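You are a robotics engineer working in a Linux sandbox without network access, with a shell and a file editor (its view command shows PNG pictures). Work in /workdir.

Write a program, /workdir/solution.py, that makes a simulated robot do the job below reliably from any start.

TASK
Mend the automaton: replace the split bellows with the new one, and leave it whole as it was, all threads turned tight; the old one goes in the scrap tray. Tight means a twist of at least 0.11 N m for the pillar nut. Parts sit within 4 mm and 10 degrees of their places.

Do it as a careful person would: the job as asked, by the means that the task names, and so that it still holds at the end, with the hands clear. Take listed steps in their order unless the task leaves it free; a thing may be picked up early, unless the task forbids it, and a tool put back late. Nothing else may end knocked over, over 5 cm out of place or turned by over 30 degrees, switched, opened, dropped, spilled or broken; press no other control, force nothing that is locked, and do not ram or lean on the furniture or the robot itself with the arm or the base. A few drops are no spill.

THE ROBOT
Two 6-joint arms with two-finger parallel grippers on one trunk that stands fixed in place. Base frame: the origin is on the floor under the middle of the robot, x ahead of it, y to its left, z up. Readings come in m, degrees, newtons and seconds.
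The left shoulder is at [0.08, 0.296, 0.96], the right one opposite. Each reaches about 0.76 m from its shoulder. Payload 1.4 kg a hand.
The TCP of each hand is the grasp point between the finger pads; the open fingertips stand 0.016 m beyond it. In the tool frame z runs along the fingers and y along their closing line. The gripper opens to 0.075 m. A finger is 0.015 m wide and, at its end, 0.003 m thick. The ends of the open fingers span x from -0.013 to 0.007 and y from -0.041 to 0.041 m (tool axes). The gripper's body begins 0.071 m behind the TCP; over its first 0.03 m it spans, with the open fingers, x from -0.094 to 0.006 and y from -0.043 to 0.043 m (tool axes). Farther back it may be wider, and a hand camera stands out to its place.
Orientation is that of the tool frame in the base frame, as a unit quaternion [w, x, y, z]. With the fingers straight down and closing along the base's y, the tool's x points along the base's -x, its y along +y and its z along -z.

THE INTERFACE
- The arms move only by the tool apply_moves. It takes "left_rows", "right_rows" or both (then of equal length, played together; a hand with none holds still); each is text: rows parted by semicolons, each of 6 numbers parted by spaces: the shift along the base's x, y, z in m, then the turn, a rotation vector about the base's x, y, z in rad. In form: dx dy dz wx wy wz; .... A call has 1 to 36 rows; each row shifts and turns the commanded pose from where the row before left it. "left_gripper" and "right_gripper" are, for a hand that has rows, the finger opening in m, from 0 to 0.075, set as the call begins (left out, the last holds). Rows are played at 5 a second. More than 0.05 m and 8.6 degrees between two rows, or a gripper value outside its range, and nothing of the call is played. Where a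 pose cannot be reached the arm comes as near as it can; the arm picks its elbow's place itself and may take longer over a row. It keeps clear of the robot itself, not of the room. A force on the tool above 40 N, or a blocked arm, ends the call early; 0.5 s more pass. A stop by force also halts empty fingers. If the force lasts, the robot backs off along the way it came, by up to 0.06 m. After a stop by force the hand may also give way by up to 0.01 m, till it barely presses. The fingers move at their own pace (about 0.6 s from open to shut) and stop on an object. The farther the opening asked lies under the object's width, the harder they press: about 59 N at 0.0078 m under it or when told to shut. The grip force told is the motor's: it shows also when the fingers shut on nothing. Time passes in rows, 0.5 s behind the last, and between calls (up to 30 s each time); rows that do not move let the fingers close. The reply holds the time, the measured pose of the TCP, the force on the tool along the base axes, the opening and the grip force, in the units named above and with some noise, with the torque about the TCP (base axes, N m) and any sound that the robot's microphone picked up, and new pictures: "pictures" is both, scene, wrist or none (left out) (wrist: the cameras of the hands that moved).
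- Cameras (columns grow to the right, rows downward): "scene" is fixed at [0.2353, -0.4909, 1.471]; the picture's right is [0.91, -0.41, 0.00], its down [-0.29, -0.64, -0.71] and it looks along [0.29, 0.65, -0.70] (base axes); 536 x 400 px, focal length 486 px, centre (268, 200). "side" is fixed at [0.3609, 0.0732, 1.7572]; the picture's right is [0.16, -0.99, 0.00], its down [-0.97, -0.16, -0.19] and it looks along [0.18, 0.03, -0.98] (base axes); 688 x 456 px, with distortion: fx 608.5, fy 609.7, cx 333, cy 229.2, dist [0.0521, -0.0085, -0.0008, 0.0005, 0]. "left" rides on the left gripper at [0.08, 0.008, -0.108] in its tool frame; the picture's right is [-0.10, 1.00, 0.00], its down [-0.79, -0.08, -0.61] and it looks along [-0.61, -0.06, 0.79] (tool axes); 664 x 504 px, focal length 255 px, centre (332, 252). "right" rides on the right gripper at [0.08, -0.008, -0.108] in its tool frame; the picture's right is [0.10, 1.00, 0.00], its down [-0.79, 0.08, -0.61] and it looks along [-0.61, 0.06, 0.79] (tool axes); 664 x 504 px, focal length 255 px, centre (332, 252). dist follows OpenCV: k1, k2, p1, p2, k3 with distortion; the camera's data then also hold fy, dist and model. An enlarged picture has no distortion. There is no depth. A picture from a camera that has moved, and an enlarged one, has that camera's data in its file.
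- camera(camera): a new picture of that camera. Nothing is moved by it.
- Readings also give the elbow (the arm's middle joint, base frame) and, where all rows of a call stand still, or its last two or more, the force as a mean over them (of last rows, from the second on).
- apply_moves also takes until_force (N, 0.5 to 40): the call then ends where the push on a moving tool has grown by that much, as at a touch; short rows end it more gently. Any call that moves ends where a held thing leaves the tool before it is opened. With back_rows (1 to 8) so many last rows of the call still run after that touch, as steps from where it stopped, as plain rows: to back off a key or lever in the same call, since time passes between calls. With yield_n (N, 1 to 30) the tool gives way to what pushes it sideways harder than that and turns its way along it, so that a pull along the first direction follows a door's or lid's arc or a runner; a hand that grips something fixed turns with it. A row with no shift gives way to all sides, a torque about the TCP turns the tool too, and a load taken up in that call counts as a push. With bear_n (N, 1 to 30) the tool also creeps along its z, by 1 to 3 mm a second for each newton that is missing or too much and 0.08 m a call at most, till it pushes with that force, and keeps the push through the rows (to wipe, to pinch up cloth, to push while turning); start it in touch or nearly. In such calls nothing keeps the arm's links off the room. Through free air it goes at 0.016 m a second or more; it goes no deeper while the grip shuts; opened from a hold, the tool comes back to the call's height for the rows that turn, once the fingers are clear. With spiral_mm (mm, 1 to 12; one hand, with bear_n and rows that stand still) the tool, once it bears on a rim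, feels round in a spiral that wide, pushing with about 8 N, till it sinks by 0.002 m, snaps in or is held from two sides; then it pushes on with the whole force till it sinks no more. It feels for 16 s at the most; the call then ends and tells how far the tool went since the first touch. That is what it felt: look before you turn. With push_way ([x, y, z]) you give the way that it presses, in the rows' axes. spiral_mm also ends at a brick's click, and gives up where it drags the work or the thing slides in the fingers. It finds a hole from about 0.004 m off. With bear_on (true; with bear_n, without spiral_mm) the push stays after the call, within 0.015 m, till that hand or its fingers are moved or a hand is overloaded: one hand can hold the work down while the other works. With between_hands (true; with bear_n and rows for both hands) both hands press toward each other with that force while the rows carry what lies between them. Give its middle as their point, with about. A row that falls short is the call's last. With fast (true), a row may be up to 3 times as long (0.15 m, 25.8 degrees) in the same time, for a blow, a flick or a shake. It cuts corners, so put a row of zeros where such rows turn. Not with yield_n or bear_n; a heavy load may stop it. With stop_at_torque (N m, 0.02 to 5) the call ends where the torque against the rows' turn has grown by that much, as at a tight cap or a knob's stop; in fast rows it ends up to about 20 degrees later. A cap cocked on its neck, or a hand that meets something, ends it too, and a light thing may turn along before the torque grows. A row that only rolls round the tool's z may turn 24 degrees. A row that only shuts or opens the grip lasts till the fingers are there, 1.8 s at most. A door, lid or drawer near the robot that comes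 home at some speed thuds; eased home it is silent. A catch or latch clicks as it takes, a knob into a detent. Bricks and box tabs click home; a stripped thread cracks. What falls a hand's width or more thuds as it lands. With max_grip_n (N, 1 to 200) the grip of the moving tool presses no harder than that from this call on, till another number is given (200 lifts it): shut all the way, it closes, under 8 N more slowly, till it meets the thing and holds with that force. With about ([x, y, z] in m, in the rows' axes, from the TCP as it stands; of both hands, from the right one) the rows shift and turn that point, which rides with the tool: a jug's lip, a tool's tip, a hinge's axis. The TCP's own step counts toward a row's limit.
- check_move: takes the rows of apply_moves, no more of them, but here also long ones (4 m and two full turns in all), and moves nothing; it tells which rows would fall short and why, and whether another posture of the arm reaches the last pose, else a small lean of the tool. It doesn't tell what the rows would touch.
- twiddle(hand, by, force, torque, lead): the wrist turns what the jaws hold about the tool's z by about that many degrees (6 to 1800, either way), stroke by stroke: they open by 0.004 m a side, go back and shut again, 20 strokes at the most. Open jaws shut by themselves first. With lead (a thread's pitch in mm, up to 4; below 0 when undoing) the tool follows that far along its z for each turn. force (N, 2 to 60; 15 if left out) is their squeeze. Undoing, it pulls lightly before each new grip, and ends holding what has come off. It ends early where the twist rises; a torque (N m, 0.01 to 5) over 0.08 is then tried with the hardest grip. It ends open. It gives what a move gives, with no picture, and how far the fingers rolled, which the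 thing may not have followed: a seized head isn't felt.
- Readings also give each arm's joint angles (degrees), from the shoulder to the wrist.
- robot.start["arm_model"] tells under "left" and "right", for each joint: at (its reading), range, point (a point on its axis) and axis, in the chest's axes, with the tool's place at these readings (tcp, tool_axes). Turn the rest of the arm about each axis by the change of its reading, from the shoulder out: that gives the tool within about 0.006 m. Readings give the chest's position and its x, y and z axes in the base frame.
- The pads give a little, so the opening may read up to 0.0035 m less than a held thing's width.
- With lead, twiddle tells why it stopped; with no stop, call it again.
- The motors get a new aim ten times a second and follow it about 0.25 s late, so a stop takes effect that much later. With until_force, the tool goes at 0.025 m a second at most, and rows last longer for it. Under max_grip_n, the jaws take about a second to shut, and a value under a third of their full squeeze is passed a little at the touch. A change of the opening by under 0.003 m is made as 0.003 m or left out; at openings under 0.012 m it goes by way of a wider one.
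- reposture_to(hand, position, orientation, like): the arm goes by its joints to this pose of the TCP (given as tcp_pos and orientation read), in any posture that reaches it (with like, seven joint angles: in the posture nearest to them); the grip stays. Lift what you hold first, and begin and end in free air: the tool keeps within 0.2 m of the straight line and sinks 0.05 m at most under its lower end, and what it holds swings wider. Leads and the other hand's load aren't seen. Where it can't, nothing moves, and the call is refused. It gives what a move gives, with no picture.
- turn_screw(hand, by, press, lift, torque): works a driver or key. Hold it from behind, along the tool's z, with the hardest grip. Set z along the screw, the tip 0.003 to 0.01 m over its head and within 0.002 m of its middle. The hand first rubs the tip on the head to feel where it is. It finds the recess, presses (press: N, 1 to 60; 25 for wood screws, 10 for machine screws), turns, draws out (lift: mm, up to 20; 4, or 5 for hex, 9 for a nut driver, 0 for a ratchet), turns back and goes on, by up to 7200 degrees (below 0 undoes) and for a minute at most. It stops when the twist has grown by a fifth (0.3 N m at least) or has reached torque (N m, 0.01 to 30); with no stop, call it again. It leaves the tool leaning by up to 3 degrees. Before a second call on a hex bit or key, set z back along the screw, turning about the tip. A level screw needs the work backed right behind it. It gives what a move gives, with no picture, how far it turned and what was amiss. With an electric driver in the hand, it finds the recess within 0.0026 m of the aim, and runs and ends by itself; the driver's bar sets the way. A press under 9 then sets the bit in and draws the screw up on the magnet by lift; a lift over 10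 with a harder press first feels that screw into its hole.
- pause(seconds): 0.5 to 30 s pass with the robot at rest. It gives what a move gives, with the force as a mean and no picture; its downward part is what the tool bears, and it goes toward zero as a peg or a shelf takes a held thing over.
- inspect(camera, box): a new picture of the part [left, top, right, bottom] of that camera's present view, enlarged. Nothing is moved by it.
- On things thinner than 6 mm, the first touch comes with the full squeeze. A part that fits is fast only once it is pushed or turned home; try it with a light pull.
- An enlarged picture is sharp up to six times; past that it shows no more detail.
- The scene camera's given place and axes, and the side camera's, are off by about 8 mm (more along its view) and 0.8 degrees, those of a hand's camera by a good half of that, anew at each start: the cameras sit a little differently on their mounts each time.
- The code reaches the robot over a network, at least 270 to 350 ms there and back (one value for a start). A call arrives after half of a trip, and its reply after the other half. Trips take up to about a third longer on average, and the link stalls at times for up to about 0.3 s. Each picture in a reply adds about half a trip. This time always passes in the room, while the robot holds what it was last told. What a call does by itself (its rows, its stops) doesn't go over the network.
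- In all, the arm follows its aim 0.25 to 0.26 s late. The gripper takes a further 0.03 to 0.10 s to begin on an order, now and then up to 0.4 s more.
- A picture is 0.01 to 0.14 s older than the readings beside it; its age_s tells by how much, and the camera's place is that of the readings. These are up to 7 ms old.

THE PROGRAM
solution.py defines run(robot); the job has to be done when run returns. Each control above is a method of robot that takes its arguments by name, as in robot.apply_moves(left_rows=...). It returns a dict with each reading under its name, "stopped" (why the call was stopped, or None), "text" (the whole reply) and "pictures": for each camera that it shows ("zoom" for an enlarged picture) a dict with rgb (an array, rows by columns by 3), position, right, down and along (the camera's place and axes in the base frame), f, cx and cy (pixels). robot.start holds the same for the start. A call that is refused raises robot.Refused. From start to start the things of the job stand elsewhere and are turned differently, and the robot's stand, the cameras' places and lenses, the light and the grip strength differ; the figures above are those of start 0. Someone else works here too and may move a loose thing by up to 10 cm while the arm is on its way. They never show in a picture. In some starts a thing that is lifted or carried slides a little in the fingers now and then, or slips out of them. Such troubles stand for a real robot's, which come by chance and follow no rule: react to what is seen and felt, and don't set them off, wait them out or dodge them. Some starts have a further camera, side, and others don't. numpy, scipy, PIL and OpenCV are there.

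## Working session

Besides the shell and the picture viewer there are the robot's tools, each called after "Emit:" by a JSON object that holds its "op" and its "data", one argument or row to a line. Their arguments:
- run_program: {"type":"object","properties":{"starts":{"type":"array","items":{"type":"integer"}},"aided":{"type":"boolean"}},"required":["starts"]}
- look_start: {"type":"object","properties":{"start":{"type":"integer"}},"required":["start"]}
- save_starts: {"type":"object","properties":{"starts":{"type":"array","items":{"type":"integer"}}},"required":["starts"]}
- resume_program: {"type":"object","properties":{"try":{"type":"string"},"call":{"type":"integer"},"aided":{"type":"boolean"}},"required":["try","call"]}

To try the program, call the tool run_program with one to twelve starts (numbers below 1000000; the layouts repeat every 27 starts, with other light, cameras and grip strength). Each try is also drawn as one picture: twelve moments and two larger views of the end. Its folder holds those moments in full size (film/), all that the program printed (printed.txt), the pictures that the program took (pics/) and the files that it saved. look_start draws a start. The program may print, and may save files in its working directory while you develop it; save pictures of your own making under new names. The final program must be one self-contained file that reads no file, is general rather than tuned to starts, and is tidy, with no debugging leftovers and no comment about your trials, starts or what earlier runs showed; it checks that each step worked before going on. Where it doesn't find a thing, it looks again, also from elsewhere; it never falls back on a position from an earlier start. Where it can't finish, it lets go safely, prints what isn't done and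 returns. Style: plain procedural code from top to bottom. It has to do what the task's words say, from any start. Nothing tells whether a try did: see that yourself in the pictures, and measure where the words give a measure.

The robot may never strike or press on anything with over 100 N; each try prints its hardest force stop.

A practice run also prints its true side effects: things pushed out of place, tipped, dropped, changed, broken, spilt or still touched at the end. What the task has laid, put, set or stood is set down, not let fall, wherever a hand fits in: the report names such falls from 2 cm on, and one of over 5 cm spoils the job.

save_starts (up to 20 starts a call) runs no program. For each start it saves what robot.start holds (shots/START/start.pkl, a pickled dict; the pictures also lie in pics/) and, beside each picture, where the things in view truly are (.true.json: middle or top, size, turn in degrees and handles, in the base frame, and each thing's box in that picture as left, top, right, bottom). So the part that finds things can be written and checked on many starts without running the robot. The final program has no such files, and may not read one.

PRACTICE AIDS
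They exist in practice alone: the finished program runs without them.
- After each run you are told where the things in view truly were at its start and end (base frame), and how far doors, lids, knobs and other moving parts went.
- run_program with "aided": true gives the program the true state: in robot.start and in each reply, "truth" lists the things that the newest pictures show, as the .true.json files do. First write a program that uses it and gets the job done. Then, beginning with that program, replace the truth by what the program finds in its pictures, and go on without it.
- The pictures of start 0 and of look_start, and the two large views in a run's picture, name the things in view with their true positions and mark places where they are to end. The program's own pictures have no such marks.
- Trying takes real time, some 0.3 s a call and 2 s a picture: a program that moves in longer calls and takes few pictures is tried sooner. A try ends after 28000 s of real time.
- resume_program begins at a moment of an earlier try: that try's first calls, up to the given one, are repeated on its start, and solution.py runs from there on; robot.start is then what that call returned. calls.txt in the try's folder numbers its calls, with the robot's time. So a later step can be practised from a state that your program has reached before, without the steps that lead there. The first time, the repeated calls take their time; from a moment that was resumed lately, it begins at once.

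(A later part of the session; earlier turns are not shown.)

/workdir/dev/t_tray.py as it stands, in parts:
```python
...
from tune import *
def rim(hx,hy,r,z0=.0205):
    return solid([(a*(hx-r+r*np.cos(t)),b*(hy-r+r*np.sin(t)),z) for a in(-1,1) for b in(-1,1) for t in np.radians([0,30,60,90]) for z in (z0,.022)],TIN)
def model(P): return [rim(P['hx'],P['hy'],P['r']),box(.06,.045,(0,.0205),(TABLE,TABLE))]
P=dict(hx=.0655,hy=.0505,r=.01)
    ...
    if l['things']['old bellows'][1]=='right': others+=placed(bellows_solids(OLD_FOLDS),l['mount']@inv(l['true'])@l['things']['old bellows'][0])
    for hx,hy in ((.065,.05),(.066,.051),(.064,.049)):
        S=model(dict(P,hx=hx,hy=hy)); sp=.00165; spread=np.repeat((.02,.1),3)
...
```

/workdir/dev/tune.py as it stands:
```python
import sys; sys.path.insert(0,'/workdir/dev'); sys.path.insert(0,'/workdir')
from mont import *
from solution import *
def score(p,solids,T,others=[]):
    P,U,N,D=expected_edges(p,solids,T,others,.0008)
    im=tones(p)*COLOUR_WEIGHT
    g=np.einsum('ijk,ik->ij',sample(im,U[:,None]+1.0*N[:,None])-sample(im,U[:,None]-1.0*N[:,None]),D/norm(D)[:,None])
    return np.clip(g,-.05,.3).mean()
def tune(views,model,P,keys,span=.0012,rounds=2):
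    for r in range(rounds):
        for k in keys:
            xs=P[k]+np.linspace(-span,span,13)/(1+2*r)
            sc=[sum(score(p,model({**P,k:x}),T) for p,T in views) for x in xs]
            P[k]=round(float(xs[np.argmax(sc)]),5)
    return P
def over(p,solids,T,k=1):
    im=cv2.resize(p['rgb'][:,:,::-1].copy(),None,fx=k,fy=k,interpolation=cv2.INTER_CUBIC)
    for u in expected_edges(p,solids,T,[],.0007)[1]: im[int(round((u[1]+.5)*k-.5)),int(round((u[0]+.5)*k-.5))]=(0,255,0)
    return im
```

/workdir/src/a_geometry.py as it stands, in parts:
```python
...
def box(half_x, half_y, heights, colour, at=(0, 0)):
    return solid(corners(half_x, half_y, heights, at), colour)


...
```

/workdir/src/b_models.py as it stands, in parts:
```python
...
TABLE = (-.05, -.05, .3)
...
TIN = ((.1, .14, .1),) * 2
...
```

View /workdir/dev/out.png

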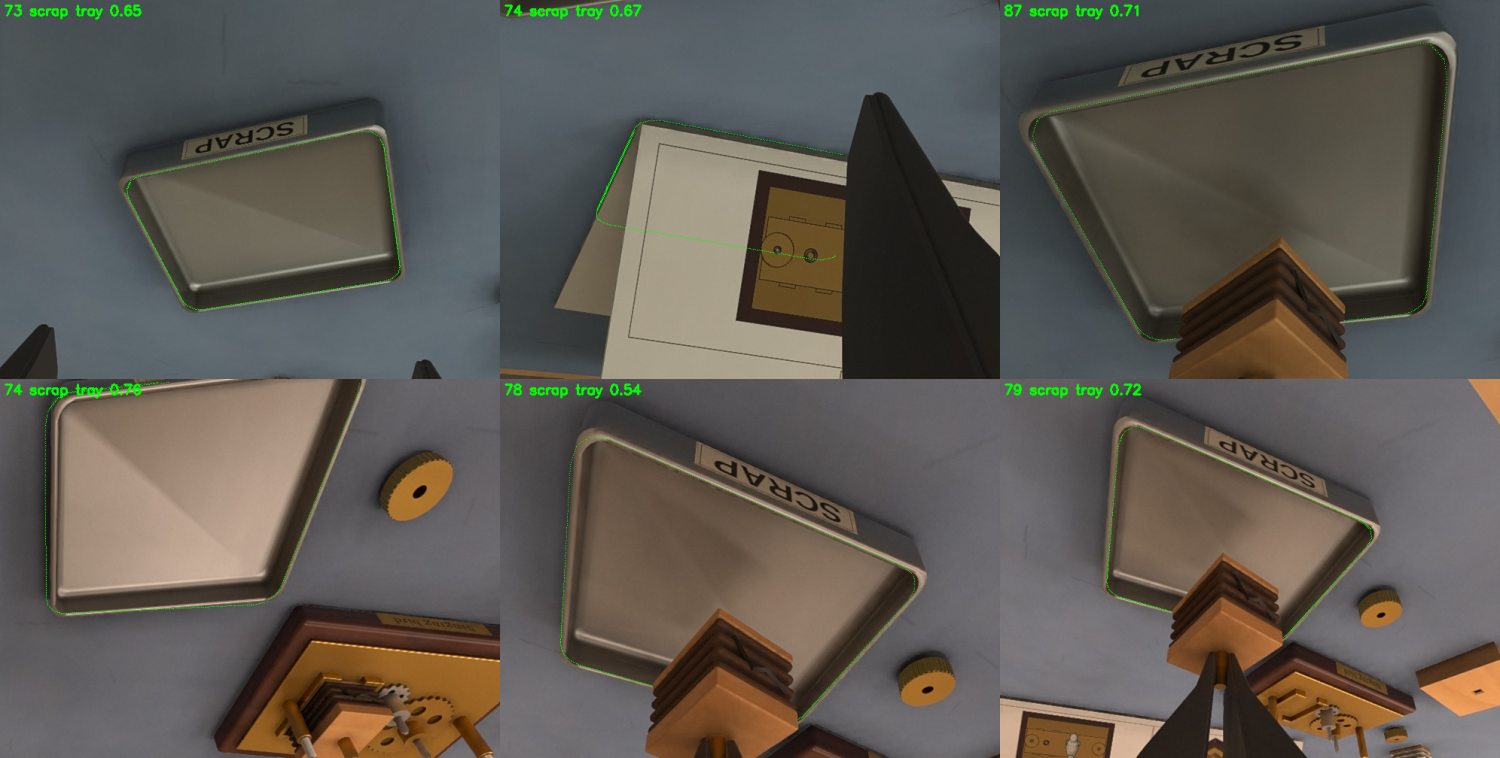

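```bash
cd /workdir && python3 - <<'E'
import re
s=open('dev/t_tray.py').read()
s=s.replace("def rim(hx,hy,r,z0=.0205):","def rim(hx,hy,r,zs,col):").replace("for z in (z0,.022)],TIN)","for z in zs],col)")
s=s.replace("return [rim(P['hx'],P['hy'],P['r']),box(.06,.045,(0,.0205),(TABLE,TABLE))]","return [rim(P['hx'],P['hy'],P['r'],(.0205,.0215),((.1,.14,.6),)*2),rim(P['hx']-W,P['hy']-W,P['r']-W,(.021,.0216),((.1,.14,-.1),)*2),box(.06,.045,(0,.0205),(TABLE,TABLE))]\nW=float(sys.argv[1])")
s=s.replace("((.065,.05),(.066,.051),(.064,.049))","((.065,.05),(.066,.051),(.067,.052))")
open('dev/t_tray.py','w').write(s)
E
python3 dev/t_tray.py .0025;python3 dev/t_tray.py .0035; cat dev/t_comb.py
```

```text
014_start1 73 old 0.65 [0.86 0.87 0.87] 716 [-1.7 -0.5  1.2 -0.4 -0.2  0.3]
014_start1 74 old 0.67 [0.31 0.34 0.34] 435 [  2.6 -10.3   0.8   0.9   0.9   0.3]
014_start1 75 old 0.34 [0.42 0.51 0.51] 622 [-16.    0.3   9.6  -1.2  -0.1   0.4]
014_start1 78 old 0.64 [0.76 0.78 0.78] 787 [-0.9 -1.4  2.6 -0.4  0.3  0.5]
014_start1 79 old 0.65 [0.3  0.28 0.36] 637 [-2.  -4.6 21.4  0.2 -2.7 -0.2]
014_start1 80 old 0.32 [0.29 0.45 0.43] 788 [-7.6 -2.7  9.7 -2.2 -1.   0.2]
014_start1 83 old 0.82 [0.83 0.83 0.62] 618 [-1.2  1.6 -3.1 -0.4 -1.1 -0.3]
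014_start1 87 old 0.71 [0.59 0.8  0.81] 515 [  1.9 -24.6  12.    5.    1.   -0.2]
014_start9 74 old 0.76 [0.78 0.78 0.77] 600 [-1.8  1.6  0.2 -0.   0.8 -0.8]
014_start9 78 old 0.54 [0.86 0.85 0.85] 514 [ 0.5  1.   4.1 -0.3  0.2 -0. ]
014_start9 79 old 0.72 [0.81 0.81 0.8 ] 536 [ 0.4  1.1  4.3 -0.4  0.2  0.1]
014_start1 73 old 0.65 [0.63 0.66 0.65] 710 [-1.8  1.1 -3.9 -0.7  0.5  0.5]
014_start1 74 old 0.67 [0.31 0.35 0.31] 435 [  2.7 -10.3   1.1   0.9   0.9   0.3]
014_start1 75 old 0.34 [0.43 0.34 0.43] 615 [-23.7   4.3  -0.3  -0.4   0.2   0.4]
014_start1 78 old 0.64 [0.55 0.57 0.53] 783 [ 1.2  1.2 -3.3 -0.6  0.5  0.7]
014_start1 79 old 0.65 [0.27 0.33 0.29] 586 [ -0.1 -14.3  20.4   2.5  -2.3   0.2]
014_start1 80 old 0.32 [0.39 0.33 0.34] 783 [-17.1   3.5   1.4  -0.8   0.2   0.5]
014_start1 83 old 0.82 [0.64 0.68 0.68] 614 [-2.4  3.  -6.2 -1.1 -0.7 -0.1]
014_start1 87 old 0.71 [0.69 0.5  0.71] 512 [-5.2 -4.1 -7.6 -1.5  1.   0.3]
014_start9 74 old 0.76 [0.75 0.76 0.75] 586 [-3.2  4.5 -3.5 -0.7  0.7 -0.8]
014_start9 78 old 0.54 [0.68 0.56 0.68] 508 [ 0.3  1.5  3.2 -1.3 -0.5 -0.5]
014_start9 79 old 0.72 [0.7  0.68 0.68] 543 [ 0.3  1.6  3.  -1.2 -0.  -0.2]
import sys,json,time; sys.path.insert(0,'dev')
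from tune import *
import solution
OUT=[]
solution.say=lambda *a: OUT.append(a[0][-4:])
def tp(T,n):
    t=[t for t in T if t['name']==n and 'centre' in t]
    return upright(np.r_[t[0]['centre'][:2],.74],t[0]['yaw']+90) if t else None
whole=bed_solids()+placed(plate_solids()+finch_solids(),frame((0,0,PLATE_Z)))+placed(bellows_solids(OLD_FOLDS),frame((0,BELLOWS_Y,FLOOR_Z)))+[b for y in(-1,1) for b in placed(nut_solids(),frame((0,y*PILLAR_Y,NUT_Z)))]
for s in range(int(sys.argv[1]),20,2):
    d=pickle.load(open(f'shots/{s}/start.pkl','rb')); T=sum([json.load(open(f))['things'] for f in __import__('glob').glob(f'shots/{s}/pics/*.true.json')],[])
    B,N,TR=tp(T,'movement bed'),tp(T,'new bellows'),tp(T,'scrap tray')
    for side in ('left','right'):
        p=dict(d['pictures'][side]); V=camera_pose(p); job=dict(robot=type('r',(),dict(start=d))); h=new_hand(job,side); F=placed(finger_solids(.075),h['mount'])
        OUT.clear(); t0=time.time(); c=comb(p,V,whole,F,(.48,.0,.74),.2,range(-30,31,6),.008); t1=time.time()-t0
        st,sc=slide(p,whole,F,inv(V)@c[0],np.repeat([.02,.1],3),.015,.004)
        P,q=fit(p,whole,F,inv(V)@c[0],np.repeat([.02,.1],3),st,np.array([2.2,1.4,.7,.4])*.0022,.0022)
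        line='%2d %s bed %s err %s q %.2f (%.0fs)'%(s,side[0],OUT[:2],md(difference(B,c[0]))[[0,1,5]].round(),q,t1)
        if q>.6:
            V=B@inv(P); O=F+placed(whole,P)
            if side=='left':
                OUT.clear(); t0=time.time(); c=comb(p,V,bellows_solids(NEW_FOLDS),O,B[:3,3]+(0,.05,0),.2,range(0,180,15),.004)
                line+=' | new %s %s (%.0fs)'%(OUT[:],c and md(difference(N,c[0]))[[0,1,5]].round(),time.time()-t0)
            else:
                OUT.clear(); c=comb(p,V,tray_solids(),O,B[:3,3]+(0,-.25,0),.2,range(0,180,10),.006)
                line+=' | tray %s %s'%(OUT[:],c and md(difference(TR,c[0]))[[0,1,5]].round())
        print(line,flush=True)
```

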